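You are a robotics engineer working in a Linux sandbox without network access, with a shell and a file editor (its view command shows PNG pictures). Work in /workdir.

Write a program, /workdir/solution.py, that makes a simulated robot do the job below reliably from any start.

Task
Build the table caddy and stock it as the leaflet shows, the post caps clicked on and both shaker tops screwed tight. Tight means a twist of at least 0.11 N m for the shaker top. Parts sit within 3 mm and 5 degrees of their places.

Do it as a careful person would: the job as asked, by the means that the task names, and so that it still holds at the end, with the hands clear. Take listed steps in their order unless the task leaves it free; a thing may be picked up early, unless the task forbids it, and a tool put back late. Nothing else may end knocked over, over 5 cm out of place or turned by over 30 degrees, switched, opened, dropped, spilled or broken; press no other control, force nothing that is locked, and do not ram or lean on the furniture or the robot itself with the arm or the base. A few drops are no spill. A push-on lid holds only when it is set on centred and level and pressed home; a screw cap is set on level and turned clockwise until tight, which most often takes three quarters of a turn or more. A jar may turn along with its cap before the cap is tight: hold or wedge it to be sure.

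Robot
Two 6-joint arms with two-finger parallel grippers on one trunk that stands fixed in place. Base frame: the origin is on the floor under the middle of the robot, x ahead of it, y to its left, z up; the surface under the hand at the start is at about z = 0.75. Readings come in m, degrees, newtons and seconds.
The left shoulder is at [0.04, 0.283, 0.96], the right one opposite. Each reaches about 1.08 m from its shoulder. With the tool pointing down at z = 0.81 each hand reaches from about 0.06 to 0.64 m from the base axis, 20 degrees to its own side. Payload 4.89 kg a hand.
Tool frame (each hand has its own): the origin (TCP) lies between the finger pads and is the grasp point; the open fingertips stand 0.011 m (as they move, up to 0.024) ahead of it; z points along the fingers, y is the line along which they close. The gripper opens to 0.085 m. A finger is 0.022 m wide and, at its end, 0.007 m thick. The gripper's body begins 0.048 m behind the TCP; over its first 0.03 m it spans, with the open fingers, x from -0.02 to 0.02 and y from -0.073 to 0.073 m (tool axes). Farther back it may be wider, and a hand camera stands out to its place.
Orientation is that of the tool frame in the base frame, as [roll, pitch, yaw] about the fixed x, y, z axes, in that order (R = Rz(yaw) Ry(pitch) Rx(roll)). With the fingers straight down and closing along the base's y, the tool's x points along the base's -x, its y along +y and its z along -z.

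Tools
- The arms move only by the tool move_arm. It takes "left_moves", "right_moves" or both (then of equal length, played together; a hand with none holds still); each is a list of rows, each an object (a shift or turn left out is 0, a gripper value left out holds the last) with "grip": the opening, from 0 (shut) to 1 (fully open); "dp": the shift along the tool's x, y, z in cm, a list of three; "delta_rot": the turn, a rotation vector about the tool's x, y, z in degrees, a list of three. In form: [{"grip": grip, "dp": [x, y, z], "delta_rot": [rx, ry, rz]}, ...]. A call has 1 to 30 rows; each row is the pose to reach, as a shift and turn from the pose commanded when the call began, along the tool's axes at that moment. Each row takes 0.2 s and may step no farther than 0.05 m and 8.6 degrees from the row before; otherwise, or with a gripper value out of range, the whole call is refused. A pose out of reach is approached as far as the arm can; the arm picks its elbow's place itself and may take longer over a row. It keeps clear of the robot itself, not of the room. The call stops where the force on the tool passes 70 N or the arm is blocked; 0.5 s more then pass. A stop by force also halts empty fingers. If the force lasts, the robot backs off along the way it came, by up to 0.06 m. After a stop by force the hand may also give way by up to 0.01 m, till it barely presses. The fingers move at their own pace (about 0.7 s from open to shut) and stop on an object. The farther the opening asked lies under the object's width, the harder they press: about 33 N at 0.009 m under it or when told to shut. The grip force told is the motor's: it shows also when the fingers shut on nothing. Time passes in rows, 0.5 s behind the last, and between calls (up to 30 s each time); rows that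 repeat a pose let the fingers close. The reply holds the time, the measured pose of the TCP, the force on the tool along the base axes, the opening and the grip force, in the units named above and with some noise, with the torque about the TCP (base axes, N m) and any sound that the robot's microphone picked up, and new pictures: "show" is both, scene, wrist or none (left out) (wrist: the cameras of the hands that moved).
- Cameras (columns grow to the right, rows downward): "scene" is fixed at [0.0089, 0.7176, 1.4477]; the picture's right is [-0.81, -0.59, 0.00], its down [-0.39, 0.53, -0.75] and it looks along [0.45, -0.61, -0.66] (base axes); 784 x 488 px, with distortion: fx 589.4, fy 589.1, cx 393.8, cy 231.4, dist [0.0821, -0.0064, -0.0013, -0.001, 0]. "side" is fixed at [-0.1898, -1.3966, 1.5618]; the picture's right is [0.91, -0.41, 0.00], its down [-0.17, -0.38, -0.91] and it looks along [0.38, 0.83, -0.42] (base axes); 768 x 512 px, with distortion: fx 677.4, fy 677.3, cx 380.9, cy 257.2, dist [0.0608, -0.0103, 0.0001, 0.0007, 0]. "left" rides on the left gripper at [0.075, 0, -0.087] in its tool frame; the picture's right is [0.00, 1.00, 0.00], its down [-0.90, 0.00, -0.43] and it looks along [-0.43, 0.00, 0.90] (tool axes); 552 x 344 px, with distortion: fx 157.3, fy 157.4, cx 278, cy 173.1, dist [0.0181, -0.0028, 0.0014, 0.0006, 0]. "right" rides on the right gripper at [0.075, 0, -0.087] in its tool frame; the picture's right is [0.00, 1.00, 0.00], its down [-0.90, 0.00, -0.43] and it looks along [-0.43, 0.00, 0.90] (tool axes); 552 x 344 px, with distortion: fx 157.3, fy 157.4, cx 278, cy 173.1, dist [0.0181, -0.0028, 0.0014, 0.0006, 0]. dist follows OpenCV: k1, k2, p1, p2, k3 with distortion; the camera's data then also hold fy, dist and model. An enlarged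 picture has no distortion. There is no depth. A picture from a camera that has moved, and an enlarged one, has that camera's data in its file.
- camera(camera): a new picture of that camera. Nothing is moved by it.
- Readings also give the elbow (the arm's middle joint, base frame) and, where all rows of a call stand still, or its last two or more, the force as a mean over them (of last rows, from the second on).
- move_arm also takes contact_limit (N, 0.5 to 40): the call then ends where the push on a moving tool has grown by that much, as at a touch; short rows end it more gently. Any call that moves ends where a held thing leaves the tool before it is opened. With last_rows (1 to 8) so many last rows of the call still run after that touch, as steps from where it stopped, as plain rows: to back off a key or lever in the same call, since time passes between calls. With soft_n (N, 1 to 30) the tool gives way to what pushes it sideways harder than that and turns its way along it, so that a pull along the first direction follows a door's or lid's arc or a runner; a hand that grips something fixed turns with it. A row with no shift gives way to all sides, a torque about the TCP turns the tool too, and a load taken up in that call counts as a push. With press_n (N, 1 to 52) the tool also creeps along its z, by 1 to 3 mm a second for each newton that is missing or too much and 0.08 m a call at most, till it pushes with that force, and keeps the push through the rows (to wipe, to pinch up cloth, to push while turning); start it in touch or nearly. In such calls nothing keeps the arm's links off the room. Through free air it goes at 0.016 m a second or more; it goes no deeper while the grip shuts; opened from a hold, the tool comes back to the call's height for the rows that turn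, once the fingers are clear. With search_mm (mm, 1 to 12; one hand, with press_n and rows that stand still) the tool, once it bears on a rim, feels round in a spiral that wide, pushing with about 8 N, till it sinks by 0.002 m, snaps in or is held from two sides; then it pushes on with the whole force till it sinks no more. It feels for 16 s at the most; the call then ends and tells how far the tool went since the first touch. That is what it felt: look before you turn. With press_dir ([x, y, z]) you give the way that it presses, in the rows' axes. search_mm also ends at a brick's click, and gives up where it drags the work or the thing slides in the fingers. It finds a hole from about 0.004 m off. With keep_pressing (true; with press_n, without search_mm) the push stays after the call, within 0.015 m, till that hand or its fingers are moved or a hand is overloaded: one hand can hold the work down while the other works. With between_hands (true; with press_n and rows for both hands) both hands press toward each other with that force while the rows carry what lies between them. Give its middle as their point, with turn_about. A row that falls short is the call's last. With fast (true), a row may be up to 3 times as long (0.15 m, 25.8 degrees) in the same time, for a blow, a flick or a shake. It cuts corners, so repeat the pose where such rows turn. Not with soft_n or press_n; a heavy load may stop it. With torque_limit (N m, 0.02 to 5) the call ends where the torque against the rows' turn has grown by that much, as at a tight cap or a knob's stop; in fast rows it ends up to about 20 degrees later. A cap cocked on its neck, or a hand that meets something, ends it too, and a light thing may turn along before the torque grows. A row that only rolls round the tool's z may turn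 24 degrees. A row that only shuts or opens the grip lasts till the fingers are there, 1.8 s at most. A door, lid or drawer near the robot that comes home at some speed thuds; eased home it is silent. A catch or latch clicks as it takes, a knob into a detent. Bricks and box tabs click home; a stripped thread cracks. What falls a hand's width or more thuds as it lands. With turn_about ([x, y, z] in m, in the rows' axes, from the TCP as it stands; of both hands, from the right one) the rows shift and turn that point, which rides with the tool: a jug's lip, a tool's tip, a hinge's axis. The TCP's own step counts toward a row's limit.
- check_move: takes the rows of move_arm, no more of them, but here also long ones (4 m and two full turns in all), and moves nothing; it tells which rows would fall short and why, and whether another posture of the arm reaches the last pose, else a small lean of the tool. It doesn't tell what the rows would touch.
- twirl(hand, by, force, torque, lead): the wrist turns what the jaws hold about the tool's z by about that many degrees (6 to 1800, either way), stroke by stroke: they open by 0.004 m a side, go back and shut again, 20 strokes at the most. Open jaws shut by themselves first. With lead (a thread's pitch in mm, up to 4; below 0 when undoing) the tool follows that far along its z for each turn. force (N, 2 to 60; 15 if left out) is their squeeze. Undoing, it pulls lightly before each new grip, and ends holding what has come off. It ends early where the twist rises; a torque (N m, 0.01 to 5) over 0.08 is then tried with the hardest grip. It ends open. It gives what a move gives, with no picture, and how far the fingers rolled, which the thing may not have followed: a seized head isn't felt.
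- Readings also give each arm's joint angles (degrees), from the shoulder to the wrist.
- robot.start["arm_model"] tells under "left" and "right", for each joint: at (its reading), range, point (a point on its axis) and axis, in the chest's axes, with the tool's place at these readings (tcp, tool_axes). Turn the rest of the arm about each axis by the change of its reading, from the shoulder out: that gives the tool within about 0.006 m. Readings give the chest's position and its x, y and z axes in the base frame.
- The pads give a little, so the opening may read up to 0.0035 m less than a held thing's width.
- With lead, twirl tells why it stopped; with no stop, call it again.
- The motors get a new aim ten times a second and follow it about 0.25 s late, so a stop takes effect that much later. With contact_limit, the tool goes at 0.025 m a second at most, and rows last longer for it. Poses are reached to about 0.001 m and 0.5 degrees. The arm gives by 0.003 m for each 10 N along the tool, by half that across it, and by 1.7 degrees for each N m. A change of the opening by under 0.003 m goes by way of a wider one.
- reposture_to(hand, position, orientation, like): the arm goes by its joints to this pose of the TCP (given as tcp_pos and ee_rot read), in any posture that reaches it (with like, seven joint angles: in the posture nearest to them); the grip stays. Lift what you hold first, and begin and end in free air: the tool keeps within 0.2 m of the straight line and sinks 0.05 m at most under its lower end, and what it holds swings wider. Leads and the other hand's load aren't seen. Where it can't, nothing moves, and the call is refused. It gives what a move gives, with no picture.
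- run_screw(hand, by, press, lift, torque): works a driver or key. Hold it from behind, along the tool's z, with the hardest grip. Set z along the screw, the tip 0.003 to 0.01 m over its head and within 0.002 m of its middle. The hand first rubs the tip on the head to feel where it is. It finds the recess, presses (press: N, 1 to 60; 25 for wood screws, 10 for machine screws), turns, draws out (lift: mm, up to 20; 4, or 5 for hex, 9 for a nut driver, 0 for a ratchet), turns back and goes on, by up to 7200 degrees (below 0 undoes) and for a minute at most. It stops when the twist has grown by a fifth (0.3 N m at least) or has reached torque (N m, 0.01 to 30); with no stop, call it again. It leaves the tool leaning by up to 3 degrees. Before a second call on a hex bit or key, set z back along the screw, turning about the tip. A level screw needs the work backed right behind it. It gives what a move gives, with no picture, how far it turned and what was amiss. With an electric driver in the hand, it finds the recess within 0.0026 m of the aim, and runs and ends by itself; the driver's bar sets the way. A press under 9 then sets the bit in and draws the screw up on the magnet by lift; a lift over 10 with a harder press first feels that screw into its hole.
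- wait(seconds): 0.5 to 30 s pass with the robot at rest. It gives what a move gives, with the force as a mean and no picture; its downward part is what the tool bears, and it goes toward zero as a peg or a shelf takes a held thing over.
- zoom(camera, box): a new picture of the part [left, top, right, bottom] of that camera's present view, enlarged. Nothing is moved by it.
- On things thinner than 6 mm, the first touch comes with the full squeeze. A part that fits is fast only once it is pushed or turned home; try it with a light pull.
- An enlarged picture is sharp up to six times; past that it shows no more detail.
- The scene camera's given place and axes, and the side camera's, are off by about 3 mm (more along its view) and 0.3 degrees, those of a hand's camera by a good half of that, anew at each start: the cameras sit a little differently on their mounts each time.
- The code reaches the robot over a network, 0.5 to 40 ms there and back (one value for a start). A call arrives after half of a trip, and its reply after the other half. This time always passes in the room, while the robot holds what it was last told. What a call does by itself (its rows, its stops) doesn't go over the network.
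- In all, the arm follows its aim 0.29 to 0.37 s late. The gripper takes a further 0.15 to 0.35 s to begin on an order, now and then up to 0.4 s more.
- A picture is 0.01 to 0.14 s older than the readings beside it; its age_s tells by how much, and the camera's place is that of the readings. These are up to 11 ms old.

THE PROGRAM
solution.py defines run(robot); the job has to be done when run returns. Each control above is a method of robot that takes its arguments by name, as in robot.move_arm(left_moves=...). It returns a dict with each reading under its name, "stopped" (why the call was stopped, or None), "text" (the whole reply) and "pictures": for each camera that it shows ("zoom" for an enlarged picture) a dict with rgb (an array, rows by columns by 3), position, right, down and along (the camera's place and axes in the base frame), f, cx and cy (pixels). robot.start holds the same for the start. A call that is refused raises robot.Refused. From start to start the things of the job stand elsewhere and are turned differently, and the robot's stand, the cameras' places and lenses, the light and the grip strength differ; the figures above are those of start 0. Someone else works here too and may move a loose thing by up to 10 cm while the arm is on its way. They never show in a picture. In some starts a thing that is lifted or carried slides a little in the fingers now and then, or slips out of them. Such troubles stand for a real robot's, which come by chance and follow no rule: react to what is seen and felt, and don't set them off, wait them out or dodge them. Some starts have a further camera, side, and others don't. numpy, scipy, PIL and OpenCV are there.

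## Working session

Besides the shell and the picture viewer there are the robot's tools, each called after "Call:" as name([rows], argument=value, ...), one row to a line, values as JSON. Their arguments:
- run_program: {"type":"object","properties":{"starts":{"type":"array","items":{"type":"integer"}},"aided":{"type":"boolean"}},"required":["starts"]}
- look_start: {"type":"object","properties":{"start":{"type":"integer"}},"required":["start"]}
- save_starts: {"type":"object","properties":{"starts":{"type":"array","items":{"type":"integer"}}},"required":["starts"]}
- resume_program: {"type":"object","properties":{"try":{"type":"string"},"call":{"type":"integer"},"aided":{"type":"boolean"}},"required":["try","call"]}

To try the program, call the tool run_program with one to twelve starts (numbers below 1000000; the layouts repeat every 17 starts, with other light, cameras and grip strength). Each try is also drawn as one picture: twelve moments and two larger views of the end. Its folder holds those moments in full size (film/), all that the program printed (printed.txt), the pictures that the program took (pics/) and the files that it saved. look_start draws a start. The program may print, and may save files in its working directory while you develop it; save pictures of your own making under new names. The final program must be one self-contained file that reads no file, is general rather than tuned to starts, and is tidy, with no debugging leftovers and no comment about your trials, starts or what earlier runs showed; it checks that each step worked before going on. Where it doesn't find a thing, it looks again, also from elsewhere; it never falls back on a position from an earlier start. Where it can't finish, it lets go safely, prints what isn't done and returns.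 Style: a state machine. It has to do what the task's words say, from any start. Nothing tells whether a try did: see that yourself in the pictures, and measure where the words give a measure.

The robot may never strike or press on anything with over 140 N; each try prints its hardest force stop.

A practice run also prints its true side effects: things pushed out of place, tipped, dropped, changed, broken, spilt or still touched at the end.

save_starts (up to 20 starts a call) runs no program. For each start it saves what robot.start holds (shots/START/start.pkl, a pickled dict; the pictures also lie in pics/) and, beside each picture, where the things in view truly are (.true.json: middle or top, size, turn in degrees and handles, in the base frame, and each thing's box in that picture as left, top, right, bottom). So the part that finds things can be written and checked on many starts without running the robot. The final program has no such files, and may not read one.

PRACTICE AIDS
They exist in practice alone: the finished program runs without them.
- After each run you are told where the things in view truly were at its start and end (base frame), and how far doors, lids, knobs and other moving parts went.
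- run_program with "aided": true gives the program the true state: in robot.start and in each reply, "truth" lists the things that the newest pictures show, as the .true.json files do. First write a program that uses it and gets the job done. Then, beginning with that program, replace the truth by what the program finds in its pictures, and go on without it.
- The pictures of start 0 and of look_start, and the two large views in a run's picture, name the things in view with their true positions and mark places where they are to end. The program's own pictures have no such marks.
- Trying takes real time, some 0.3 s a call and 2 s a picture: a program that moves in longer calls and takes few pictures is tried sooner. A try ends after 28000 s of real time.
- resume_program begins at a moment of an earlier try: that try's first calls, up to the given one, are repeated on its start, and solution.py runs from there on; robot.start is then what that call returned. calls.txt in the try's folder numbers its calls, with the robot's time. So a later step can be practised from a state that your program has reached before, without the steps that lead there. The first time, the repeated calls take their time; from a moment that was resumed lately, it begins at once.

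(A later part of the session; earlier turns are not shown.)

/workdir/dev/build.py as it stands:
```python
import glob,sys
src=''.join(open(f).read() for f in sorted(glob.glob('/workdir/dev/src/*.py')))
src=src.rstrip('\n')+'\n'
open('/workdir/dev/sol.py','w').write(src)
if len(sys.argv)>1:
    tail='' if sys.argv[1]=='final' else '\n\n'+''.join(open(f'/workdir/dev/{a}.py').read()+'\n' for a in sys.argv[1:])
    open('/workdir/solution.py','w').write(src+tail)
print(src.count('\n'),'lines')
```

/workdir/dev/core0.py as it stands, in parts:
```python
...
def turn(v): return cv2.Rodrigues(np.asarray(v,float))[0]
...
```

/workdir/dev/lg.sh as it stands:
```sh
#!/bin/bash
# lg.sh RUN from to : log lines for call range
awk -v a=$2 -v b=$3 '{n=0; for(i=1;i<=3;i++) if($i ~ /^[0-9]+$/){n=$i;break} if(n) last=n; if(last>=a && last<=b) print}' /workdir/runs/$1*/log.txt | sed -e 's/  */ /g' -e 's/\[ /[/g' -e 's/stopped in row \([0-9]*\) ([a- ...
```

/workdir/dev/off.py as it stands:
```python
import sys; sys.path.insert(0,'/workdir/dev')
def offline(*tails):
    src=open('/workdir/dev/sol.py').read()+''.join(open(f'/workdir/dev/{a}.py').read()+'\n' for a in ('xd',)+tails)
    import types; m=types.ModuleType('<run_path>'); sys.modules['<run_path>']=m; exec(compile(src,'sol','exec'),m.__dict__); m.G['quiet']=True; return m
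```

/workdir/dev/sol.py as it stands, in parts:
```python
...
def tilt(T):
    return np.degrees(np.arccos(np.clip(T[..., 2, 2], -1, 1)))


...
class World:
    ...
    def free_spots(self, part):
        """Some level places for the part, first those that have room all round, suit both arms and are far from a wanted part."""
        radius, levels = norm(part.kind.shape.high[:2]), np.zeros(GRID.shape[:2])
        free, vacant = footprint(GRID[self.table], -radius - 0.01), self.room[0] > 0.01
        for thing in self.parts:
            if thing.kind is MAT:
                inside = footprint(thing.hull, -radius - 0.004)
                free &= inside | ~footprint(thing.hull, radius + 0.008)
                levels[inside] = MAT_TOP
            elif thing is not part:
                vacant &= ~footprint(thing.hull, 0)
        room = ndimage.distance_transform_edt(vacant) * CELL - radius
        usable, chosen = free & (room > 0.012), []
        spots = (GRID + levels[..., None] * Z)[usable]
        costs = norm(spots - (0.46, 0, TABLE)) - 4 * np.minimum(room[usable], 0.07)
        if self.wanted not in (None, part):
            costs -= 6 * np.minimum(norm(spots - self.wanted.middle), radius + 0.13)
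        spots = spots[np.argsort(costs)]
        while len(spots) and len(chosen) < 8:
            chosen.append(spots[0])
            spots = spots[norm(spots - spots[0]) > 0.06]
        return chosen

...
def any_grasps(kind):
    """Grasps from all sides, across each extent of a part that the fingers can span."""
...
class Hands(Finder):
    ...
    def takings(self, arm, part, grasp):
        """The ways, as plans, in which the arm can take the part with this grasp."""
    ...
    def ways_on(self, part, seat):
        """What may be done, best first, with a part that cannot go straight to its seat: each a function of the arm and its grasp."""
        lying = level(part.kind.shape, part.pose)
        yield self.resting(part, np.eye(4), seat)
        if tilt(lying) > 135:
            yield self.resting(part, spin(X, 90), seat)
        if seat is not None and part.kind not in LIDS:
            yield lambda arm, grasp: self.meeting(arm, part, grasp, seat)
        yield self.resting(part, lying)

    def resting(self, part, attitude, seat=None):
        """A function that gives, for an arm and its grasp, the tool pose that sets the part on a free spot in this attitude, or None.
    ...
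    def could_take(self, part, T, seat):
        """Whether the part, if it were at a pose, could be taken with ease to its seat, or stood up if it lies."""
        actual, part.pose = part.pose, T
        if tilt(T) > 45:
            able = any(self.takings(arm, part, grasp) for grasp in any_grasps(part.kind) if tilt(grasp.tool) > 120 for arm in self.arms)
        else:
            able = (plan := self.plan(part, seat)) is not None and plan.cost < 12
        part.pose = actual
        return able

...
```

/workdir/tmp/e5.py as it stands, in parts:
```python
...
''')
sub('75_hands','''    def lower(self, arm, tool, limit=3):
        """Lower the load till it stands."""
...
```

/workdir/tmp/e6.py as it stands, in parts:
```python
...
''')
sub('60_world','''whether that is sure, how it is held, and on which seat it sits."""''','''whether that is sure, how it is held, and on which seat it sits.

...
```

```bash
cd /workdir && python3 - <<'EOF'
import sys; sys.path.insert(0,'dev'); from ed import *
sub('75_hands','''        yield self.resting(part, lying)

''','''        if tilt(lying) > 45 and seat is not None:
            yield self.resting(part, lying, seat)
        yield self.resting(part, lying)

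''')
sub('75_hands','''        """Whether the part, if it were at a pose, could be taken with ease to its seat, or stood up if it lies."""
        actual, part.pose = part.pose, T
        if tilt(T) > 45:
            able = any(self.takings(arm, part, grasp) for grasp in any_grasps(part.kind) if tilt(grasp.tool) > 120 for arm in self.arms)
''','''        """Whether the part, if it were at a pose, could be taken with ease to its seat, or be righted by a quarter turn."""
        actual, part.pose = part.pose, T
        if tilt(T) > 45:
            grasps = [grasp for grasp in any_grasps(part.kind) if 220 < tilt(grasp.tool) + tilt(T) < 250]
            able = any(self.takings(arm, part, grasp) for grasp in grasps for arm in self.arms)
''')
sub('60_world','len(chosen) < 8','len(chosen) < 16')
EOF
python3 dev/build.py; SKIP=4 timeout 500 python3 dev/fake.py "[16]" v | cut -c1-150 | sed -n 22,50p
```

```text
2337 lines
== 43 fit 91s real 17 cpu 17 post cap
!! sound 49 heard: snap
== 52 choose 102s real 17 cpu 17 post cap
== 52 take 102s real 17 cpu 17 post cap
 > seize post cap right cost 2.8 open 38 tool (455.0 -21.9 776.5) yaw -90.0 tilt 135.0 grasp (-17.4 0.0 -12.0) yaw 180.0 tilt 45.0
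== 56 carry 113s real 25 cpu 26 post cap
== 60 choose 123s real 30 cpu 31 post cap
== 60 take 123s real 30 cpu 31 post cap
 > seize post cap right cost 2.4 open 38 tool (460.0 -334.3 778.1) yaw -90.0 tilt 135.0 grasp (16.2 0.0 21.6) yaw 180.0 tilt 135.0
== 66 carry 137s real 35 cpu 35 post cap
== 67 fit 142s real 35 cpu 36 post cap
!! sound 74 heard: snap
== 77 choose 156s real 35 cpu 36 post cap
== 77 inspect 156s real 35 cpu 36 
== 79 choose 160s real 36 cpu 36 
== 79 take 160s real 36 cpu 36 salt pot
 > seize salt pot right cost 4.1 open 55 tool (399.0 -160.0 837.4) yaw 159.0 tilt 180.0 grasp (0.0 0.0 79.6) yaw 180.0 tilt 180.0
== 83 carry 170s real 36 cpu 37 salt pot
== 85 fit 175s real 37 cpu 37 salt pot
== 96 choose 193s real 37 cpu 37 salt pot
== 96 take 193s real 37 cpu 37 chilli pot
 > seize chilli pot right cost 4.2 open 55 tool (512.0 -196.2 837.4) yaw 79.3 tilt 180.0 grasp (0.0 0.0 79.6) yaw 180.0 tilt 180.0
== 100 carry 203s real 37 cpu 38 chilli pot
== 101 fit 208s real 38 cpu 38 chilli pot
== 112 choose 226s real 38 cpu 38 chilli pot
== 112 take 226s real 38 cpu 38 pepper pot
 > seize pepper pot left cost 4.4 open 55 tool (342.5 37.1 829.4) yaw -177.7 tilt 180.0 grasp (0.0 0.0 79.6) yaw 180.0 tilt 180.0
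== 117 carry 240s real 39 cpu 39 pepper pot
== 118 fit 243s real 39 cpu 40 pepper pot
```

```bash
cd /workdir && python3 dev/build.py xd; cp dev/src/*.py dev/old/src_049/
```

```text
2337 lines
```

Call:
run_program(starts=[118,135,114,108,104,115,105,113,117])

```text
start 118: the program ran to its end; ended at 2017 s after 1253 calls; force stops 0; side effects: none; picture: runs/049_start118/film.png
truly, at the start (base frame, m): caddy base middle [0.467, 0.135, 0.791], turned 92.0 degrees; handle board middle [0.455, 0.489, 0.833], turned -8.0 degrees; long board middle [0.449, 0.449, 0.785], turned -8.0 degrees; end board middle [0.37, 0.373, 0.785], turned -8.0 degrees; cross divider middle [0.364, 0.33, 0.785], turned -8.0 degrees; long board middle [0.443, 0.406, 0.785], turned -8.0 degrees; end board middle [0.505, 0.354, 0.785], turned -8.0 degrees; cross divider middle [0.499, 0.312, 0.785], turned -8.0 degrees; salt pot middle [0.399, -0.16, 0.797], turned -21.0 degrees; pepper pot middle [0.342, 0.037, 0.789], turned 94.0 degrees; chilli pot middle [0.513, -0.196, 0.797], turned 81.0 degrees; toothpick pot middle [0.566, -0.302, 0.794], turned -106.0 degrees; sugar sachet carton middle [0.313, 0.166, 0.784], turned 111.0 degrees; cream napkin wad middle [0.516, -0.099, 0.81], turned -92.0 degrees; post cap middle [0.574, 0.008, 0.757], turned 67.0 degrees; post cap middle [0.279, 0.015, 0.757], turned -161.0 degrees
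truly, at the end (base frame, m): caddy base middle [0.468, 0.132, 0.791], turned 92.0 degrees; handle board middle [0.469, 0.131, 0.843], turned -88.0 degrees; long board middle [0.413, 0.129, 0.795], turned -88.0 degrees; end board middle [0.473, 0.018, 0.795], turned 2.0 degrees; cross divider middle [0.471, 0.072, 0.795], turned 3.0 degrees; long board middle [0.523, 0.134, 0.795], turned -88.0 degrees; end board middle [0.464, 0.246, 0.795], turned 2.0 degrees; cross divider middle [0.466, 0.19, 0.795], turned 3.0 degrees; salt pot middle [0.438, 0.215, 0.807], turned 1.0 degrees; pepper pot middle [0.445, 0.047, 0.807], turned 90.0 degrees; chilli pot middle [0.489, 0.217, 0.807], turned -178.0 degrees; toothpick pot middle [0.497, 0.048, 0.808], turned -87.0 degrees; sugar sachet carton middle [0.441, 0.131, 0.802], turned 92.0 degrees; cream napkin wad middle [0.495, 0.134, 0.82], turned -88.0 degrees; post cap middle [0.517, 0.248, 0.831], turned 125.0 degrees; post cap middle [0.418, 0.016, 0.831], turned -54.0 degrees
304 Trouble: the end board does not go down to its place.
470 Trouble: the divider does not enter its slots.
555 Trouble: the hand cannot get at the post cap.
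585 Trouble: the post cap slipped out of the fingers.
729 Trouble: the hand met something on its way to the toothpick pot.
740 Trouble: the hand met something on its way to the toothpick pot.
751 Trouble: the hand met something on its way to the toothpick pot.
899 Trouble: a toothpick pot is not to be found.
909 Trouble: the toothpick pot is not where it was.
920 Trouble: the hand met something on its way to the toothpick pot.
1253 The caddy is built and stocked.

start 135: the program ran to its end; ended at 1885 s after 1129 calls; force stops 0; side effects: none; picture: runs/049_start135/film.png
truly, at the start (base frame, m): caddy base middle [0.467, 0.135, 0.791], turned 92.0 degrees; handle board middle [0.455, 0.489, 0.833], turned -8.0 degrees; long board middle [0.449, 0.449, 0.785], turned -8.0 degrees; end board middle [0.37, 0.373, 0.785], turned -8.0 degrees; cross divider middle [0.364, 0.33, 0.785], turned -8.0 degrees; long board middle [0.443, 0.406, 0.785], turned -8.0 degrees; end board middle [0.505, 0.354, 0.785], turned -8.0 degrees; cross divider middle [0.499, 0.312, 0.785], turned -8.0 degrees; salt pot middle [0.399, -0.16, 0.797], turned -21.0 degrees; pepper pot middle [0.342, 0.037, 0.789], turned 94.0 degrees; chilli pot middle [0.513, -0.196, 0.797], turned 81.0 degrees; toothpick pot middle [0.566, -0.302, 0.794], turned -106.0 degrees; sugar sachet carton middle [0.313, 0.166, 0.784], turned 111.0 degrees; cream napkin wad middle [0.516, -0.099, 0.81], turned -92.0 degrees; post cap middle [0.574, 0.008, 0.757], turned 67.0 degrees; post cap middle [0.279, 0.015, 0.757], turned -161.0 degrees
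truly, at the end (base frame, m): caddy base middle [0.468, 0.135, 0.791], turned 92.0 degrees; handle board middle [0.469, 0.135, 0.843], turned -88.0 degrees; long board middle [0.413, 0.132, 0.795], turned -88.0 degrees; end board middle [0.473, 0.021, 0.795], turned 2.0 degrees; cross divider middle [0.471, 0.076, 0.795], turned 2.0 degrees; long board middle [0.523, 0.136, 0.795], turned -88.0 degrees; end board middle [0.464, 0.249, 0.795], turned 2.0 degrees; cross divider middle [0.466, 0.193, 0.795], turned 4.0 degrees; salt pot middle [0.439, 0.218, 0.807], turned 91.0 degrees; pepper pot middle [0.446, 0.05, 0.807], turned 179.0 degrees; chilli pot middle [0.491, 0.22, 0.807], turned 92.0 degrees; toothpick pot middle [0.497, 0.05, 0.808], turned -88.0 degrees; sugar sachet carton middle [0.441, 0.133, 0.802], turned 92.0 degrees; cream napkin wad middle [0.496, 0.136, 0.82], turned -88.0 degrees; post cap middle [0.518, 0.251, 0.831], turned 44.0 degrees; post cap middle [0.409, 0.246, 0.831], turned -131.0 degrees
560 Trouble: the hand met something on its way to the toothpick pot.
571 Trouble: the hand met something on its way to the toothpick pot.
582 Trouble: the hand met something on its way to the toothpick pot.
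738 Trouble: a toothpick pot is not to be found.
749 Trouble: the hand met something on its way to the toothpick pot.
760 Trouble: the hand met something on its way to the toothpick pot.
771 Trouble: the hand met something on its way to the toothpick pot.
782 Trouble: the hand met something on its way to the toothpick pot.
795 Trouble: the toothpick pot slipped out of the fingers.
1129 The caddy is built and stocked.

start 114: the program ran to its end; ended at 1450 s after 887 calls; force stops 0; side effects: none; picture: runs/049_start114/film.png
truly, at the start (base frame, m): caddy base middle [0.531, 0.104, 0.791], turned 0.0 degrees; handle board middle [0.549, 0.4, 0.833], turned -9.0 degrees; long board middle [0.542, 0.36, 0.785], turned -9.0 degrees; end board middle [0.462, 0.286, 0.785], turned -9.0 degrees; cross divider middle [0.455, 0.243, 0.785], turned -9.0 degrees; long board middle [0.536, 0.318, 0.785], turned -9.0 degrees; end board middle [0.596, 0.265, 0.785], turned -9.0 degrees; cross divider middle [0.59, 0.222, 0.785], turned -9.0 degrees; salt pot middle [0.484, -0.01, 0.789], turned 93.0 degrees; pepper pot middle [0.471, -0.179, 0.797], turned 150.0 degrees; chilli pot middle [0.44, -0.078, 0.789], turned 139.0 degrees; toothpick pot middle [0.547, -0.297, 0.798], turned -47.0 degrees; sugar sachet carton middle [0.545, -0.164, 0.792], turned 80.0 degrees; cream napkin wad middle [0.625, -0.195, 0.81], turned -90.0 degrees; post cap middle [0.384, -0.14, 0.763], turned -131.0 degrees; post cap middle [0.405, -0.246, 0.765], turned -77.0 degrees
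truly, at the end (base frame, m): caddy base middle [0.53, 0.105, 0.791], turned 0.0 degrees; handle board middle [0.529, 0.104, 0.843], turned 0.0 degrees; long board middle [0.53, 0.16, 0.795], turned 0.0 degrees; end board middle [0.415, 0.106, 0.795], turned -90.0 degrees; cross divider middle [0.471, 0.105, 0.795], turned -88.0 degrees; long board middle [0.529, 0.05, 0.795], turned 0.0 degrees; end board middle [0.643, 0.104, 0.795], turned -90.0 degrees; cross divider middle [0.588, 0.104, 0.795], turned -90.0 degrees; salt pot middle [0.615, 0.129, 0.807], turned 87.0 degrees; pepper pot middle [0.445, 0.133, 0.807], turned -178.0 degrees; chilli pot middle [0.614, 0.08, 0.807], turned -90.0 degrees; toothpick pot middle [0.445, 0.081, 0.808], turned -1.0 degrees; sugar sachet carton middle [0.529, 0.131, 0.802], turned 0.0 degrees; cream napkin wad middle [0.529, 0.078, 0.82], turned 0.0 degrees; post cap middle [0.415, 0.052, 0.831], turned 28.0 degrees; post cap middle [0.643, 0.05, 0.831], turned -114.0 degrees
236 Trouble: the end board does not go down to its place.
567 Trouble: the chilli pot has shifted in the fingers.
887 The caddy is built and stocked.

start 108: the program ran to its end; ended at 1479 s after 913 calls; force stops 0; side effects: none; picture: runs/049_start108/film.png
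truly, at the start (base frame, m): caddy base middle [0.486, 0.137, 0.791], turned -41.0 degrees; handle board middle [0.497, 0.481, 0.833], turned 1.0 degrees; long board middle [0.498, 0.441, 0.785], turned 1.0 degrees; end board middle [0.431, 0.354, 0.785], turned 1.0 degrees; cross divider middle [0.431, 0.311, 0.785], turned 1.0 degrees; long board middle [0.498, 0.398, 0.785], turned 1.0 degrees; end board middle [0.567, 0.356, 0.785], turned 1.0 degrees; cross divider middle [0.567, 0.313, 0.785], turned 1.0 degrees; salt pot middle [0.471, -0.376, 0.789], turned 157.0 degrees; pepper pot middle [0.502, -0.326, 0.792], turned -88.0 degrees; chilli pot middle [0.503, -0.23, 0.797], turned -90.0 degrees; toothpick pot middle [0.575, -0.23, 0.798], turned -90.0 degrees; sugar sachet carton middle [0.501, -0.125, 0.792], turned 113.0 degrees; cream napkin wad middle [0.575, -0.095, 0.81], turned -90.0 degrees; post cap middle [0.602, -0.329, 0.757], turned 90.0 degrees; post cap middle [0.401, -0.065, 0.765], turned 84.0 degrees
truly, at the end (base frame, m): caddy base middle [0.468, 0.115, 0.791], turned -52.0 degrees; handle board middle [0.469, 0.116, 0.843], turned -53.0 degrees; long board middle [0.425, 0.082, 0.795], turned -52.0 degrees; end board middle [0.538, 0.025, 0.795], turned 38.0 degrees; cross divider middle [0.505, 0.069, 0.795], turned 37.0 degrees; long board middle [0.512, 0.148, 0.795], turned -52.0 degrees; end board middle [0.399, 0.206, 0.795], turned 37.0 degrees; cross divider middle [0.433, 0.162, 0.795], turned 36.0 degrees; salt pot middle [0.399, 0.165, 0.807], turned -144.0 degrees; pepper pot middle [0.5, 0.033, 0.807], turned -52.0 degrees; chilli pot middle [0.442, 0.198, 0.807], turned -139.0 degrees; toothpick pot middle [0.542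, 0.062, 0.808], turned -136.0 degrees; sugar sachet carton middle [0.447, 0.1, 0.802], turned 127.0 degrees; cream napkin wad middle [0.491, 0.13, 0.82], turned -52.0 degrees; post cap middle [0.495, -0.009, 0.831], turned 107.0 degrees; post cap middle [0.442, 0.239, 0.831], turned 44.0 degrees
718 Trouble: the shaker top slipped out of the fingers.
729 Trouble: the caddy is not where it was.
913 The caddy is built and stocked.

start 104: the program ran to its end; ended at 1536 s after 907 calls; force stops 1, the hardest at 70 N; side effects: none; picture: runs/049_start104/film.png
truly, at the start (base frame, m): caddy base middle [0.592, 0.181, 0.791], turned -94.0 degrees; handle board middle [0.532, 0.548, 0.833], turned -1.0 degrees; long board middle [0.531, 0.508, 0.785], turned -1.0 degrees; end board middle [0.462, 0.423, 0.785], turned -1.0 degrees; cross divider middle [0.462, 0.38, 0.785], turned -1.0 degrees; long board middle [0.531, 0.465, 0.785], turned -1.0 degrees; end board middle [0.598, 0.421, 0.785], turned -1.0 degrees; cross divider middle [0.597, 0.378, 0.785], turned -1.0 degrees; salt pot middle [0.407, -0.29, 0.789], turned 46.0 degrees; pepper pot middle [0.41, 0.061, 0.793], turned 28.0 degrees; chilli pot middle [0.427, -0.049, 0.797], turned -176.0 degrees; toothpick pot middle [0.687, -0.082, 0.79], turned -94.0 degrees; sugar sachet carton middle [0.598, -0.212, 0.792], turned -167.0 degrees; cream napkin wad middle [0.619, -0.041, 0.81], turned -92.0 degrees; post cap middle [0.465, 0.292, 0.757], turned -55.0 degrees; post cap middle [0.462, 0.135, 0.757], turned -152.0 degrees
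truly, at the end (base frame, m): caddy base middle [0.592, 0.182, 0.791], turned -94.0 degrees; handle board middle [0.593, 0.182, 0.843], turned -94.0 degrees; long board middle [0.538, 0.186, 0.795], turned -94.0 degrees; end board middle [0.584, 0.068, 0.795], turned -5.0 degrees; cross divider middle [0.589, 0.124, 0.795], turned -4.0 degrees; long board middle [0.647, 0.178, 0.795], turned -94.0 degrees; end board middle [0.602, 0.296, 0.795], turned -5.0 degrees; cross divider middle [0.598, 0.24, 0.796], turned -4.0 degrees; salt pot middle [0.574, 0.268, 0.807], turned 84.0 degrees; pepper pot middle [0.56, 0.101, 0.807], turned 83.0 degrees; chilli pot middle [0.624, 0.265, 0.807], turned -4.0 degrees; toothpick pot middle [0.612, 0.096, 0.808], turned -94.0 degrees; sugar sachet carton middle [0.566, 0.183, 0.802], turned -94.0 degrees; cream napkin wad middle [0.62, 0.181, 0.82], turned -95.0 degrees; post cap middle [0.547, 0.3, 0.831], turned -48.0 degrees; post cap middle [0.638, 0.064, 0.831], turned -94.0 degrees
439 Trouble: the post cap slipped out of the fingers.
461 Trouble: the fingers did not close on the post cap.
642 Trouble: the shaker top slipped out of the fingers.
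655 Trouble: the shaker top slipped out of the fingers.
729 Trouble: the shaker top has shifted in the fingers.
907 The caddy is built and stocked.

start 115: the program ran to its end; ended at 1634 s after 1047 calls; force stops 0; side effects: none; picture: runs/049_start115/film.png
truly, at the start (base frame, m): caddy base middle [0.633, 0.112, 0.791], turned -100.0 degrees; handle board middle [0.568, 0.479, 0.833], turned 6.0 degrees; long board middle [0.572, 0.439, 0.785], turned 6.0 degrees; end board middle [0.513, 0.346, 0.785], turned 6.0 degrees; cross divider middle [0.518, 0.303, 0.785], turned 6.0 degrees; long board middle [0.577, 0.396, 0.785], turned 6.0 degrees; end board middle [0.649, 0.36, 0.785], turned 6.0 degrees; cross divider middle [0.653, 0.317, 0.785], turned 6.0 degrees; salt pot middle [0.463, 0.108, 0.789], turned -17.0 degrees; pepper pot middle [0.539, -0.202, 0.797], turned -147.0 degrees; chilli pot middle [0.697, -0.363, 0.793], turned 25.0 degrees; toothpick pot middle [0.518, -0.412, 0.79], turned -34.0 degrees; sugar sachet carton middle [0.603, -0.145, 0.792], turned -90.0 degrees; cream napkin wad middle [0.675, -0.145, 0.81], turned -90.0 degrees; post cap middle [0.433, 0.179, 0.757], turned 41.0 degrees; post cap middle [0.499, -0.265, 0.765], turned -107.0 degrees
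truly, at the end (base frame, m): caddy base middle [0.632, 0.113, 0.791], turned -100.0 degrees; handle board middle [0.633, 0.114, 0.843], turned -100.0 degrees; long board middle [0.578, 0.123, 0.795], turned -100.0 degrees; end board middle [0.612, 0.001, 0.795], turned -11.0 degrees; cross divider middle [0.622, 0.056, 0.795], turned -11.0 degrees; long board middle [0.686, 0.104, 0.795], turned -101.0 degrees; end board middle [0.653, 0.226, 0.795], turned -10.0 degrees; cross divider middle [0.643, 0.171, 0.795], turned -8.0 degrees; salt pot middle [0.622, 0.201, 0.807], turned -13.0 degrees; pepper pot middle [0.591, 0.035, 0.807], turned -100.0 degrees; chilli pot middle [0.671, 0.191, 0.807], turned 169.0 degrees; toothpick pot middle [0.64, 0.025, 0.808], turned -10.0 degrees; sugar sachet carton middle [0.603, -0.145, 0.792], turned -90.0 degrees; cream napkin wad middle [0.675, -0.145, 0.81], turned -90.0 degrees; post cap middle [0.557, 0.011, 0.831], turned 23.0 degrees; post cap middle [0.599, 0.235, 0.831], turned -74.0 degrees
448 Trouble: the right arm found no way.
709 Trouble: the shaker top slipped out of the fingers.
753 Trouble: the shaker top does not rest on its pot.
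784 Trouble: the shaker top does not rest on its pot.
1004 Trouble: the shaker top does not rest on its pot.
1009 Trouble: the shaker top slipped out of the fingers.
1036 Trouble: the shaker top does not rest on its pot.
1047 Not done: one shaker top is not fitted; one sugar carton is not fitted; one napkin wad is not fitted.

start 105: the program ran to its end; ended at 1443 s after 920 calls; force stops 0; side effects: none; picture: runs/049_start105/film.png
truly, at the start (base frame, m): caddy base middle [0.489, 0.096, 0.791], turned -90.0 degrees; handle board middle [0.48, 0.447, 0.833], turned -2.0 degrees; long board middle [0.478, 0.407, 0.785], turned -2.0 degrees; end board middle [0.408, 0.323, 0.785], turned -2.0 degrees; cross divider middle [0.407, 0.28, 0.785], turned -2.0 degrees; long board middle [0.477, 0.364, 0.785], turned -2.0 degrees; end board middle [0.544, 0.319, 0.785], turned -2.0 degrees; cross divider middle [0.543, 0.276, 0.785], turned -2.0 degrees; salt pot middle [0.347, 0.019, 0.789], turned -89.0 degrees; pepper pot middle [0.346, -0.234, 0.797], turned -8.0 degrees; chilli pot middle [0.439, -0.363, 0.793], turned 119.0 degrees; toothpick pot middle [0.559, -0.287, 0.798], turned 100.0 degrees; sugar sachet carton middle [0.459, -0.094, 0.792], turned 159.0 degrees; cream napkin wad middle [0.575, -0.145, 0.81], turned -90.0 degrees; post cap middle [0.318, -0.164, 0.757], turned -158.0 degrees; post cap middle [0.381, 0.077, 0.757], turned -81.0 degrees
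truly, at the end (base frame, m): caddy base middle [0.49, 0.096, 0.791], turned -90.0 degrees; handle board middle [0.491, 0.097, 0.843], turned -90.0 degrees; long board middle [0.435, 0.095, 0.795], turned -90.0 degrees; end board middle [0.49, -0.018, 0.795], turned 0.0 degrees; cross divider middle [0.491, 0.038, 0.796], turned -3.0 degrees; long board middle [0.545, 0.096, 0.795], turned -90.0 degrees; end board middle [0.491, 0.21, 0.795], turned 0.0 degrees; cross divider middle [0.491, 0.156, 0.795], turned -2.0 degrees; salt pot middle [0.464, 0.18, 0.807], turned -92.0 degrees; pepper pot middle [0.463, 0.013, 0.807], turned -4.0 degrees; chilli pot middle [0.517, 0.181, 0.807], turned 180.0 degrees; toothpick pot middle [0.515, 0.011, 0.808], turned 90.0 degrees; sugar sachet carton middle [0.463, 0.098, 0.802], turned -91.0 degrees; cream napkin wad middle [0.518, 0.097, 0.82], turned -90.0 degrees; post cap middle [0.435, -0.018, 0.831], turned -123.0 degrees; post cap middle [0.544, 0.21, 0.831], turned -34.0 degrees
180 Trouble: the long board slipped out of the fingers.
383 Trouble: the divider slipped out of the fingers.
684 Trouble: the fingers did not close on the shaker top.
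920 The caddy is built and stocked.

start 113: the program ran to its end; ended at 1342 s after 857 calls; force stops 0; side effects: none; picture: runs/049_start113/film.png
truly, at the start (base frame, m): caddy base middle [0.55, 0.148, 0.791], turned -91.0 degrees; handle board middle [0.519, 0.52, 0.833], turned 7.0 degrees; long board middle [0.524, 0.48, 0.785], turned 7.0 degrees; end board middle [0.467, 0.386, 0.785], turned 7.0 degrees; cross divider middle [0.472, 0.344, 0.785], turned 7.0 degrees; long board middle [0.529, 0.437, 0.785], turned 7.0 degrees; end board middle [0.602, 0.403, 0.785], turned 7.0 degrees; cross divider middle [0.607, 0.36, 0.785], turned 7.0 degrees; salt pot middle [0.514, -0.014, 0.794], turned 1.0 degrees; pepper pot middle [0.413, -0.127, 0.797], turned -14.0 degrees; chilli pot middle [0.437, -0.058, 0.797], turned -152.0 degrees; toothpick pot middle [0.611, -0.274, 0.798], turned -173.0 degrees; sugar sachet carton middle [0.54, -0.141, 0.792], turned -84.0 degrees; cream napkin wad middle [0.625, -0.095, 0.81], turned -90.0 degrees; post cap middle [0.693, 0.092, 0.757], turned 69.0 degrees; post cap middle [0.709, -0.102, 0.757], turned 80.0 degrees
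truly, at the end (base frame, m): caddy base middle [0.55, 0.148, 0.791], turned -91.0 degrees; handle board middle [0.551, 0.149, 0.843], turned -91.0 degrees; long board middle [0.495, 0.149, 0.795], turned -91.0 degrees; end board middle [0.549, 0.035, 0.795], turned -1.0 degrees; cross divider middle [0.55, 0.09, 0.795], turned -3.0 degrees; long board middle [0.605, 0.147, 0.795], turned -91.0 degrees; end board middle [0.552, 0.263, 0.795], turned -1.0 degrees; cross divider middle [0.552, 0.208, 0.795], turned -3.0 degrees; salt pot middle [0.526, 0.233, 0.807], turned -2.0 degrees; pepper pot middle [0.522, 0.065, 0.807], turned -4.0 degrees; chilli pot middle [0.576, 0.232, 0.807], turned -90.0 degrees; toothpick pot middle [0.574, 0.064, 0.808], turned -91.0 degrees; sugar sachet carton middle [0.523, 0.149, 0.802], turned -92.0 degrees; cream napkin wad middle [0.578, 0.148, 0.82], turned -91.0 degrees; post cap middle [0.497, 0.263, 0.831], turned 46.0 degrees; post cap middle [0.606, 0.262, 0.831], turned 43.0 degrees
235 Trouble: the end board does not enter its slots.
857 The caddy is built and stocked.

start 117: the program ran to its end; ended at 3066 s after 2082 calls; force stops 0; side effects: tc cap3 on the floor; picture: runs/049_start117/film.png
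truly, at the start (base frame, m): caddy base middle [0.535, 0.085, 0.791], turned -94.0 degrees; handle board middle [0.553, 0.45, 0.833], turned -1.0 degrees; long board middle [0.552, 0.41, 0.785], turned -1.0 degrees; end board middle [0.483, 0.325, 0.785], turned -1.0 degrees; cross divider middle [0.482, 0.282, 0.785], turned -1.0 degrees; long board middle [0.552, 0.367, 0.785], turned -1.0 degrees; end board middle [0.619, 0.323, 0.785], turned -1.0 degrees; cross divider middle [0.618, 0.28, 0.785], turned -1.0 degrees; salt pot middle [0.665, 0.177, 0.789], turned -65.0 degrees; pepper pot middle [0.485, -0.213, 0.797], turned 83.0 degrees; chilli pot middle [0.466, -0.124, 0.797], turned -170.0 degrees; toothpick pot middle [0.476, -0.387, 0.79], turned 106.0 degrees; sugar sachet carton middle [0.407, -0.318, 0.792], turned -84.0 degrees; cream napkin wad middle [0.625, -0.145, 0.81], turned -90.0 degrees; post cap middle [0.635, -0.272, 0.765], turned -77.0 degrees; post cap middle [0.395, -0.092, 0.765], turned -104.0 degrees
truly, at the end (base frame, m): caddy base middle [0.536, 0.084, 0.791], turned -93.0 degrees; handle board middle [0.535, 0.083, 0.843], turned -93.0 degrees; long board middle [0.481, 0.087, 0.795], turned -93.0 degrees; end board middle [0.529, -0.031, 0.795], turned -3.0 degrees; cross divider middle [0.532, 0.024, 0.795], turned -3.0 degrees; long board middle [0.591, 0.081, 0.795], turned -93.0 degrees; end board middle [0.542, 0.197, 0.795], turned -3.0 degrees; cross divider middle [0.539, 0.141, 0.795], turned -4.0 degrees; salt pot middle [0.665, 0.177, 0.789], turned -65.0 degrees; pepper pot middle [0.485, -0.213, 0.797], turned 83.0 degrees; chilli pot middle [0.466, -0.124, 0.797], turned -170.0 degrees; toothpick pot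 middle [0.476, -0.387, 0.79], turned 106.0 degrees; sugar sachet carton middle [0.407, -0.318, 0.792], turned -84.0 degrees; cream napkin wad middle [0.625, -0.145, 0.81], turned -90.0 degrees; post cap middle [0.488, 0.201, 0.831], turned 50.0 degrees; post cap middle [0.475, -0.027, 0.831], turned -109.0 degrees
420 Trouble: the post cap slipped out of the fingers.
601 Trouble: a post cap is not to be found.
812 Trouble: the hand cannot get at the post cap.
997 Trouble: the hand cannot get at the post cap.
1137 Trouble: the hand cannot get at the post cap.
1321 Trouble: a post cap is not to be found.
1473 Trouble: the hand cannot get at the post cap.
1607 Trouble: the hand cannot get at the post cap.
1657 Trouble: the hand cannot get at the post cap.
1746 Trouble: the hand cannot get at the post cap.
1899 Trouble: a post cap is not to be found.
2078 Trouble: the hand cannot get at the post cap.
2082 Not done: one post cap is not fitted; one salt pot is not fitted; one chilli pot is not fitted; one pepper pot is not fitted; one toothpick pot is not fitted; one shaker top is not fitted; one shaker top is not fitted; one sugar carton is not fitted; one napkin wad is not fitted.
```

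```bash
cd /workdir; dev/lg.sh 049_start117 405 450 190; dev/lg.sh 049_start115 690 790 170 | grep -v "^ [0-9]* [0-9.]* [lr] [0-9]* True"
```

```text
 405 591.6 l 7 True [715.9 192.9 1000.4] err [-0.7 -0.4 1.8] [-0.1 -0.2 -0. ] F=[-0.2 -0.9 0.3] M=[0. 0.01 0. ] w=9.9 
 408 594.2 l 9 True [469.2 294.6 1063.5] err [0. 0.7 -0.7] [0. -0.1 0. ] F=[0.2 0.6 -0.3] M=[0.03 -0.04 0.04] w=9.9 
 > 410 match_caddy BASE sup 0.51 n 3189 d=(0.3 -0.1 0.0) r=(0.0 0.0 0.1) (535.5 83.4 749.9) yaw -93.6 tilt 0.0 
 > 410 examine DIVIDER sup 0.81 n 160 d=(-0.2 -0.2 -0.0) r=(-0.1 0.0 0.3) (531.6 24.9 767.9) yaw -3.3 tilt 0.1 
 > 410 examine DIVIDER sup 0.65 n 320 d=(0.1 -0.3 -0.1) r=(-0.1 0.0 -0.3) (539.3 141.5 767.8) yaw -4.0 tilt 0.1 
== 410 choose 594s real 639 cpu 80 
== 410 take 594s real 639 cpu 80 post cap
 > seize post cap right cost 4.4 open 38 tool (377.6 -193.8 786.0) yaw -159.8 tilt 166.6 grasp (8.9 0.0 30.6) yaw 180.0 tilt 160.0
 411 598.6 r 10 w38 True [364.5 -186.4 854.4] err [0.6 -1.5 0.3] [0.2 0.5 0. ] F=[-0.4 -0.5 -0.5] M=[0.03 0.02 0. ] w=38.5 
 > 412 still_there CAP sup 0.87 n 37 d=(-0.3 -0.4 -0.2) r=(0.1 -0.0 -0.1) (386.1 -196.6 755.4) yaw -172.8 tilt 30.1 
 413 602.9 r 18 contact=4 True [376.3 -195. 783.7] err [-1.3 -1.2 -2.3] [0.2 0.5 0. ] F=[-0.1 0. 0.3] M=[0.03 0. -0.02] w=38.5 
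 414 603.8 r 1 True [376.2 -195. 783.7] err [-1.4 -1.2 -2.3] [0.2 0.5 0. ] F=[-0.2 -0.1 1.1] M=[0.04 0.02 -0.02] w=38.5 
 415 604.6 r 1 True [377. -194.6 784.4] err [-0.6 -0.8 -1.6] [0.1 -0.1 -0. ] F=[0.1 -0.4 0.9] M=[0.01 -0.01 0.01] w=38.5 
 416 605.5 r 1 True [378.1 -194.2 785.5] err [0.5 -0.4 -0.5] [0.1 -0.1 -0. ] F=[0.1 -0.4 -0.4] M=[0. -0.03 0.01] w=38.5 
 417 606.7 r 1 w0 True [378.1 -194.2 785.4] err [0.3 -0.2 -0.4] [0. -0.1 -0. ] F=[0.9 -0.6 0.2] M=[0.01 0. 0.01] w=23.9 
 418 608.4 r 5 True [378.4 -195.5 827.7] err [0.6 -1.5 -0.1] [0. -0.1 -0. ] F=[0.6 -0.7 -0.1] M=[-0.02 -0.02 -0.01] w=23.9 
== 418 regrasp 608s real 648 cpu 80 post cap
 419 612.2 l 7 True [376.6 548.5 1096.9] err [-3.4 -1.5 -3.1] [-0.4 -0.1 0.2] F=[-0.2 0.8 0.7] M=[-0.03 0.05 -0.02] w=9.9 
!! sound 420 heard: thud, thud
 420 614.2 r 18 exc [385.6 -147.6 880.3] err [-30.4 -240.5 46.6] [14. -23. -53.1] F=[0. -1. -0.1] M=[0.05 -0.04 -0.01] w=0.0 heard: thud, thud | STOP7 the held thing left the tool; the comma
!! 420 Trouble: the post cap slipped out of the fingers.
== 420 recover 614s real 654 cpu 82 post cap
!! sound 421 heard: thud, thud
 421 615.2 l 1 w16 True [376.7 548.7 1096.9] err [-2. -0.9 -1.8] [-0.2 0.2 0.1] F=[0. 0.1 0.3] M=[0. -0.02 0.01] w=15.9 heard: thud, thud
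 422 616.3 l 2 True [376.7 548.7 1096.9] err [-2. -0.9 -1.8] [-0.2 0.2 0.1] F=[-0.2 -0.2 0.8] M=[0. 0. -0.02] w=15.9 
 423 618.0 r 1 w6 True [385.4 -148.9 880.4] err [-0.2 -1.3 0.1] [0.1 -0.1 -0.2] F=[0. -0.2 0.5] M=[0.03 -0.02 -0.01] w=6.2 
 424 619.8 r 5 True [383.9 -149.5 916.4] err [-1.7 -1.9 0.1] [-0. 0. -0.2] F=[0.3 0.1 0. ] M=[0.02 0.03 0.01] w=6.2 
== 424 take 620s real 658 cpu 82 post cap
 425 621.5 r 5 True [408.8 -142.4 1033. ] err [-1. 0.7 -1. ] [0.2 -0.2 0. ] F=[-0.4 -0.4 0.4] M=[-0.01 -0.01 -0.02] w=6.2 
 427 623.3 r 5 True [398.9 -17. 1015.3] err [-0.7 0.4 2. ] [0. 0.1 -0.1] F=[-0.1 -1.2 1.5] M=[0.02 0. 0.02] w=6.2 
 > 428 study CAP sup 0.38 n 153 d=(-31.9 26.4 -79.8) r=(28.6 105.4 -28.5) (389.7 -146.2 760.5) yaw -24.2 tilt 81.6 col 0.01
 429 628.5 r 17 True [398.3 -424.2 1155.9] err [-1.7 -3. 2.9] [0.2 -0.1 -0. ] F=[0.1 -0.2 0.3] M=[0. 0. 0.01] w=6.2 
 431 630.1 r 4 True [398.7 -339.3 1153. ] err [-1.3 1.9 0. ] [0.1 0. 0. ] F=[-0.5 -0.3 0.6] M=[0. 0.02 0.03] w=6.2 
 433 631.6 r 4 True [400. -259.9 1154.7] err [0. 1.3 1.7] [0.1 0. 0. ] F=[-0.5 -0.6 0.7] M=[0. 0. 0.] w=6.2 
 435 633.2 r 4 True [401.9 -182.9 1153.1] err [1.9 -1.7 0.1] [0.1 0. 0. ] F=[0.4 -0.5 0.7] M=[-0.05 -0.01 -0.02] w=6.2 
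 437 634.8 r 4 True [402. -104.3 1151.5] err [2. -3.1 -1.5] [0.1 -0. 0. ] F=[0.6 0.9 0.5] M=[0.01 -0.01 -0.01] w=6.2 
 439 636.3 r 4 True [401.9 -24.1 1153.5] err [1.9 -2.9 0.5] [0.1 -0. -0. ] F=[0.1 0.2 0.5] M=[0.01 0.03 -0.03] w=6.2 
 > detect post cap 0.42(537 4 t107) 0.39(608 119 t68) 0.38(607 90 t68) 0.32(613 185 t115) 0.32(605 7 t115) 0.31(549 173 t107)
 441 643.4 r 6 True [500.5 7.5 1014.1] err [-0.3 -2.5 0.9] [0. 0.1 0.1] F=[-0.3 1.1 -0.8] M=[0.02 0. 0.01] w=6.2 
 443 645.4 r 6 True [500.5 -128. 1012.5] err [-0.3 -0.8 -0.7] [0. 0.1 0.1] F=[0.4 -0.3 0.4] M=[-0.01 0.01 -0.05] w=6.2 
 > 444 study CAP sup 0.77 n 4 d=(-3.7 4.1 11.4) r=(101.8 91.0 -46.4) (534.0 0.3 759.3) yaw 0.0 tilt 22.1 col 0.10
 445 649.8 l 12 True [677.7 280.8 992.8] err [-1.1 -1.9 -1. ] [-0.1 0.2 0.2] F=[-0.9 1. 0.1] M=[0.01 0.03 0.02] w=15.9 
 447 651.8 l 6 True [738.2 152.4 1020. ] err [-1.8 -3.7 0. ] [-0.1 0. -0.1] F=[0.5 -0.4 -0.5] M=[0. 0.01 0.02] w=15.9 
 > 448 study CAP sup 0.75 n 84 d=(-5.4 12.3 -2.5) r=(78.9 133.0 -34.2) (604.6 122.1 755.9) yaw 118.8 tilt 79.5 col 0.10
 449 654.3 l 3 True [728.3 159.8 1018.7] err [-0.4 -2.2 -0.3] [-0.2 -0. -0.1] F=[-0.1 -0.2 -0.3] M=[0. -0.02 0.02] w=15.9 
 691 1102.5 r 43 torque_=0.2 True [620.8 203. 863.6] err [-0. -0.1 -0.9] [-0.1 0.1 0.2] F=[0.6 0. 0.6] M=[0. 0. -0.02] w=34.8 
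 692 1104.7 r 7 w42 True [621.2 203.5 864.7] err [0.4 0.4 0.2] [-0.2 0.2 0.2] F=[0. -0.2 0.3] M=[0.01 0. -0.05] w=42.1 
 693 1106.2 r 1 w0 True [621.1 203.4 864.5] err [0.3 0.3 -0. ] [-0.3 0.2 0.2] F=[1.5 -0.2 0.5] M=[-0.04 0.01 0. ] w=34.9 
 695 1117.5 r 43 torque_=0.2 True [621. 203.1 862.3] err [0.2 -0. -2.2] [-0.2 0.2 0.4] F=[3.2 0.4 0.4] M=[0. -0.12 0.13] w=34.9 
 696 1119.9 r 7 w42 True [620.7 203.3 864.1] err [-0.1 0.2 -0.4] [-0.3 0.1 0.2] F=[0.1 0.6 -0.5] M=[-0.01 0. 0.01] w=41.7 
 697 1121.8 r 1 w0 True [620.7 203.1 864.2] err [-0.1 -0. -0.3] [-0.3 0. 0.2] F=[0. -0.5 -0.2] M=[-0.02 -0.02 0.04] w=35.1 
 698 1123.7 r 43 torque_=0.2 False [620.8 203.1 862.9] err [-0. -0. -1.6] [0.1 0. 111.3] F=[-0.4 0.5 0.1] M=[0.04 -0.06 -0.12] w=33.9 STOP7 the torque grew by the amount 
 699 1125.2 r 2 w42 True [621.4 202.3 862.7] err [0.6 -0.8 -0.2] [0. -0. 0.5] F=[0.1 0.2 0.9] M=[-0.02 0. 0.01] w=42.3 
 701 1127.5 r 1 w0 True [620.9 202.8 864.8] err [0.1 -0.3 0.3] [0.1 0. 0.6] F=[0.2 1.3 0. ] M=[0.03 0. 0.01] w=34.7 
 703 1131.1 r 1 w40 True [622.1 200.5 864.6] err [0.5 -0. 0.1] [0. 0.1 0.4] F=[0.4 -0.1 0.4] M=[0.01 -0.01 -0.03] w=40.3 
== 704 choose 1134s real 1115 cpu 104 shaker top
== 704 take 1134s real 1115 cpu 104 shaker top
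 > seize shaker top right cost 4.0 open 49 tool (532.1 -96.3 787.2) yaw -50.4 tilt 180.0 grasp (0.0 0.0 29.6) yaw 180.0 tilt 180.0
 705 1137.8 r 13 w49 True [533.8 -96.5 857.4] err [1.7 -0.2 0.2] [0.2 -0.1 0.5] F=[0.1 -0.2 -0.6] M=[-0.04 0.04 -0.02] w=49.0 
 > 706 still_there TOP sup 0.78 n 127 d=(0.3 0.2 0.1) r=(0.0 -0.0 -0.5) (532.0 -95.9 757.7) yaw 69.0 tilt 0.1 
 707 1142.1 r 18 contact=4 True [532.8 -97. 787.1] err [0.7 -0.7 -0.1] [0.2 -0.1 0.5] F=[-0.5 -0.2 0.1] M=[-0.02 -0.03 0.02] w=49.0 
 708 1144.1 r 1 w0 True [532.6 -97.1 787.1] err [-0. -0.6 0.1] [-0.1 0.1 0.1] F=[-0.1 0.5 0.1] M=[0. 0.02 -0.03] w=33.7 
 709 1146.2 r 7 exc [532.3 -97.2 853.4] err [-0.3 -0.7 0.4] [-0.1 0.1 0.1] F=[-0.9 0.4 0.3] M=[-0.01 -0.02 -0.02] w=0.0 
!! 709 Trouble: the shaker top slipped out of the fingers.
== 709 recover 1146s real 1123 cpu 105 shaker top
 710 1146.9 l 1 w52 False [381.8 551. 1100. ] err [1. 0.5 0.3] [-0. 0.1 -0.1] F=[-0.5 -0.6 1. ] M=[0.01 -0.01 0.02] w=51.4 STOP1 the held thing left the tool; the command
 712 1149.5 r 1 w6 True [532.3 -97.2 853.2] err [-0.3 -0.5 0. ] [-0.1 0.1 0.1] F=[-0.7 0.9 -0.3] M=[0. -0.02 -0.03] w=5.8 
== 713 take 1151s real 1126 cpu 105 shaker top
 > 717 study TOP sup 0.21 n 218 d=(-2.2 -2.6 -65.8) r=(34.3 91.0 -29.2) (535.0 -96.6 758.0) yaw -103.2 tilt 95.9 col 0.19
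 > detect shaker top 0.98(466 -125 t0) 0.59(705 -422 t77) 0.59(641 221 t167) 0.58(766 -427 t77) 0.42(723 -151 t113) 0.18(525 -88 t87)
 > 734 study TOP sup 0.60 n 266 d=(0.1 -0.5 -2.4) r=(0.0 2.0 -121.6) (466.5 -125.3 760.9) yaw -42.7 tilt 1.4 col 0.79
 > seize shaker top right cost 3.9 open 49 tool (467.2 -125.2 790.5) yaw 62.3 tilt 178.6 grasp (0.0 0.0 29.6) yaw 180.0 tilt 180.0
 735 1185.9 r 7 w49 True [466.4 -126. 861. ] err [-2.4 -1.2 0.6] [0. -0.1 -0. ] F=[0.3 0.2 0.5] M=[-0.01 0.01 0. ] w=49.2 
 > 736 still_there TOP sup 0.51 n 127 d=(0.2 0.0 0.1) r=(-0.0 -0.0 0.4) (466.6 -125.4 761.0) yaw -42.3 tilt 1.4 
 737 1190.2 r 18 contact=4 True [466.9 -125.4 790.8] err [-0.3 -0.2 0.3] [0. -0.1 -0. ] F=[-0.4 0.1 -0.5] M=[0.02 0. -0.01] w=49.2 
 738 1192.4 r 1 w0 True [466.8 -125.4 790.7] err [-0.4 -0.2 0.2] [0. -0.1 -0. ] F=[0. 0.4 1.1] M=[0.02 0.01 0.03] w=34.7 
== 739 carry 1194s real 1165 cpu 115 shaker top
== 740 fit 1201s real 1171 cpu 116 shaker top
 > 743 match_caddy BASE sup 0.38 n 1627 d=(-0.4 1.1 0.0) r=(0.0 -0.0 0.0) (632.5 113.1 749.7) yaw -100.5 tilt 0.0 
 > 745 refit_load TOP sup 0.56 n 185 d=(-0.3 -0.0 -0.6) r=(0.3 1.0 0.0) (589.7 36.0 869.8) yaw 49.3 tilt 0.9 
 > 747 examine PEPPER sup 0.58 n 185 d=(0.6 -1.3 0.4) r=(-0.0 -0.1 0.8) (590.6 34.4 768.1) yaw -99.7 tilt 0.1 
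 749 1208.4 r 5 contact=4 True [590.1 33.7 881.9] err [-0.5 -0.9 0.1] [-0.1 -0. -0.1] F=[0. 0.1 0.4] M=[-0.03 -0.03 0.02] w=34.0 
 753 1212.4 r 8 contact=3 False [590.9 34.7 879.3] err [0.3 0.1 14.8] [-0.1 -0. -0.1] F=[-0.1 0.1 1.1] M=[0. 0.03 -0.03] w=34.0 STOP3 touch
!! 753 Trouble: the shaker top does not rest on its pot.
== 753 recover 1212s real 1184 cpu 117 shaker top
 754 1213.7 l 1 w57 True [708.6 354. 1113.6] err [1.2 0.3 0.3] [-0.1 0.1 -0.2] F=[0.7 -0.6 -0.1] M=[0. -0.02 0.02] w=57.6 
 756 1215.7 r 1 w0 True [590.9 34.7 879.3] err [0. 0. 0.] [0. 0. 0.] F=[-1.5 0.2 0.2] M=[-0.01 0. -0.02] w=34.0 
== 757 regrasp 1218s real 1191 cpu 117 shaker top
 759 1223.9 r 9 contact=3 False [460.7 -39.7 782.6] err [0.7 0.2 5. ] [0.1 0.2 0. ] F=[0.4 0.2 -0.2] M=[0.01 -0.03 0.01] w=34.0 STOP9 touch
 760 1225.7 r 1 w39 True [460.2 -40.2 782.6] err [-0.5 -0.5 0. ] [0. 0. 0.] F=[0. -0.6 -0.2] M=[0. -0.02 -0.03] w=39.2 
== 761 choose 1227s real 1198 cpu 118 shaker top
== 761 take 1227s real 1198 cpu 118 shaker top
 > 765 study TOP sup 0.56 n 254 d=(-1.3 -0.3 0.2) r=(-0.7 0.6 -2.2) (459.6 -40.6 752.6) yaw 27.8 tilt 0.9 col 0.87
 > seize shaker top right cost 2.6 open 49 tool (459.8 -40.2 782.2) yaw -152.2 tilt 179.1 grasp (0.0 0.0 29.6) yaw 180.0 tilt 180.0
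 766 1233.9 r 6 w49 True [460.8 -39.4 851.1] err [0.4 -0.2 -1. ] [0.3 0.1 -0.1] F=[0.2 1.1 0.9] M=[0. -0.03 0. ] w=49.3 
 > 767 still_there TOP sup 0.47 n 127 d=(-0.3 0.0 0.1) r=(0.0 -0.1 -0.0) (459.4 -40.7 752.7) yaw 27.8 tilt 0.9 
 768 1238.2 r 18 contact=4 True [460.7 -39.9 781.9] err [0.9 0.3 -0.3] [0.3 0.1 -0.1] F=[0. 0.4 0.2] M=[0.01 0.02 -0.02] w=49.3 
 769 1239.5 r 1 w0 True [460.7 -40. 781.8] err [0.7 0.1 -0.3] [0.3 0.1 -0.1] F=[0.3 -0.5 -1. ] M=[0. -0.01 0.02] w=34.4 
== 770 carry 1241s real 1207 cpu 119 shaker top
== 771 fit 1246s real 1211 cpu 120 shaker top
 > 774 match_caddy BASE sup 0.44 n 1742 d=(-0.1 -0.3 0.0) r=(-0.0 0.0 -0.1) (632.2 113.2 749.7) yaw -100.6 tilt 0.0 
 > 776 refit_load TOP sup 0.48 n 177 d=(-0.3 -0.4 -0.1) r=(0.0 -0.7 0.0) (591.9 35.2 918.3) yaw 103.0 tilt 0.6 
 > 778 examine PEPPER sup 0.60 n 224 d=(0.5 -0.7 0.6) r=(0.1 -0.1 0.1) (590.7 34.6 768.3) yaw -100.5 tilt 0.1 
 780 1254.8 r 17 contact=4 True [591.1 36.2 880.9] err [0.6 0.4 0.1] [-0.3 -0. 0.3] F=[0.1 -0.9 -0.4] M=[0.01 0. 0.03] w=34.4 
 784 1258.9 r 8 contact=3 False [590.7 36. 878.2] err [0.2 0.2 14.7] [-0. -0.2 -0.1] F=[0.2 0.4 1.6] M=[-0.01 -0.01 0. ] w=34.4 STOP3 touch
!! 784 Trouble: the shaker top does not rest on its pot.
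== 784 recover 1259s real 1226 cpu 121 shaker top
 785 1260.0 l 1 w64 True [818.9 284.4 1138.4] err [0.5 0.3 1. ] [0.1 0. 0.1] F=[0.3 0. 0.5] M=[-0.01 0.04 -0.03] w=63.7 
 787 1262.0 r 1 w0 True [590.8 36. 878.3] err [0.1 0. 0.1] [0. 0. 0.] F=[0.8 -0.1 -0.1] M=[-0.03 0. 0. ] w=34.4 
== 788 regrasp 1265s real 1232 cpu 121 shaker top
 790 1270.3 r 9 contact=3 False [460.4 -38.9 781.7] err [-0.2 0.1 5.3] [0.3 0.1 -0.2] F=[-0.6 0. 0.7] M=[-0.01 -0.04 0.02] w=34.4 STOP9 touch
```

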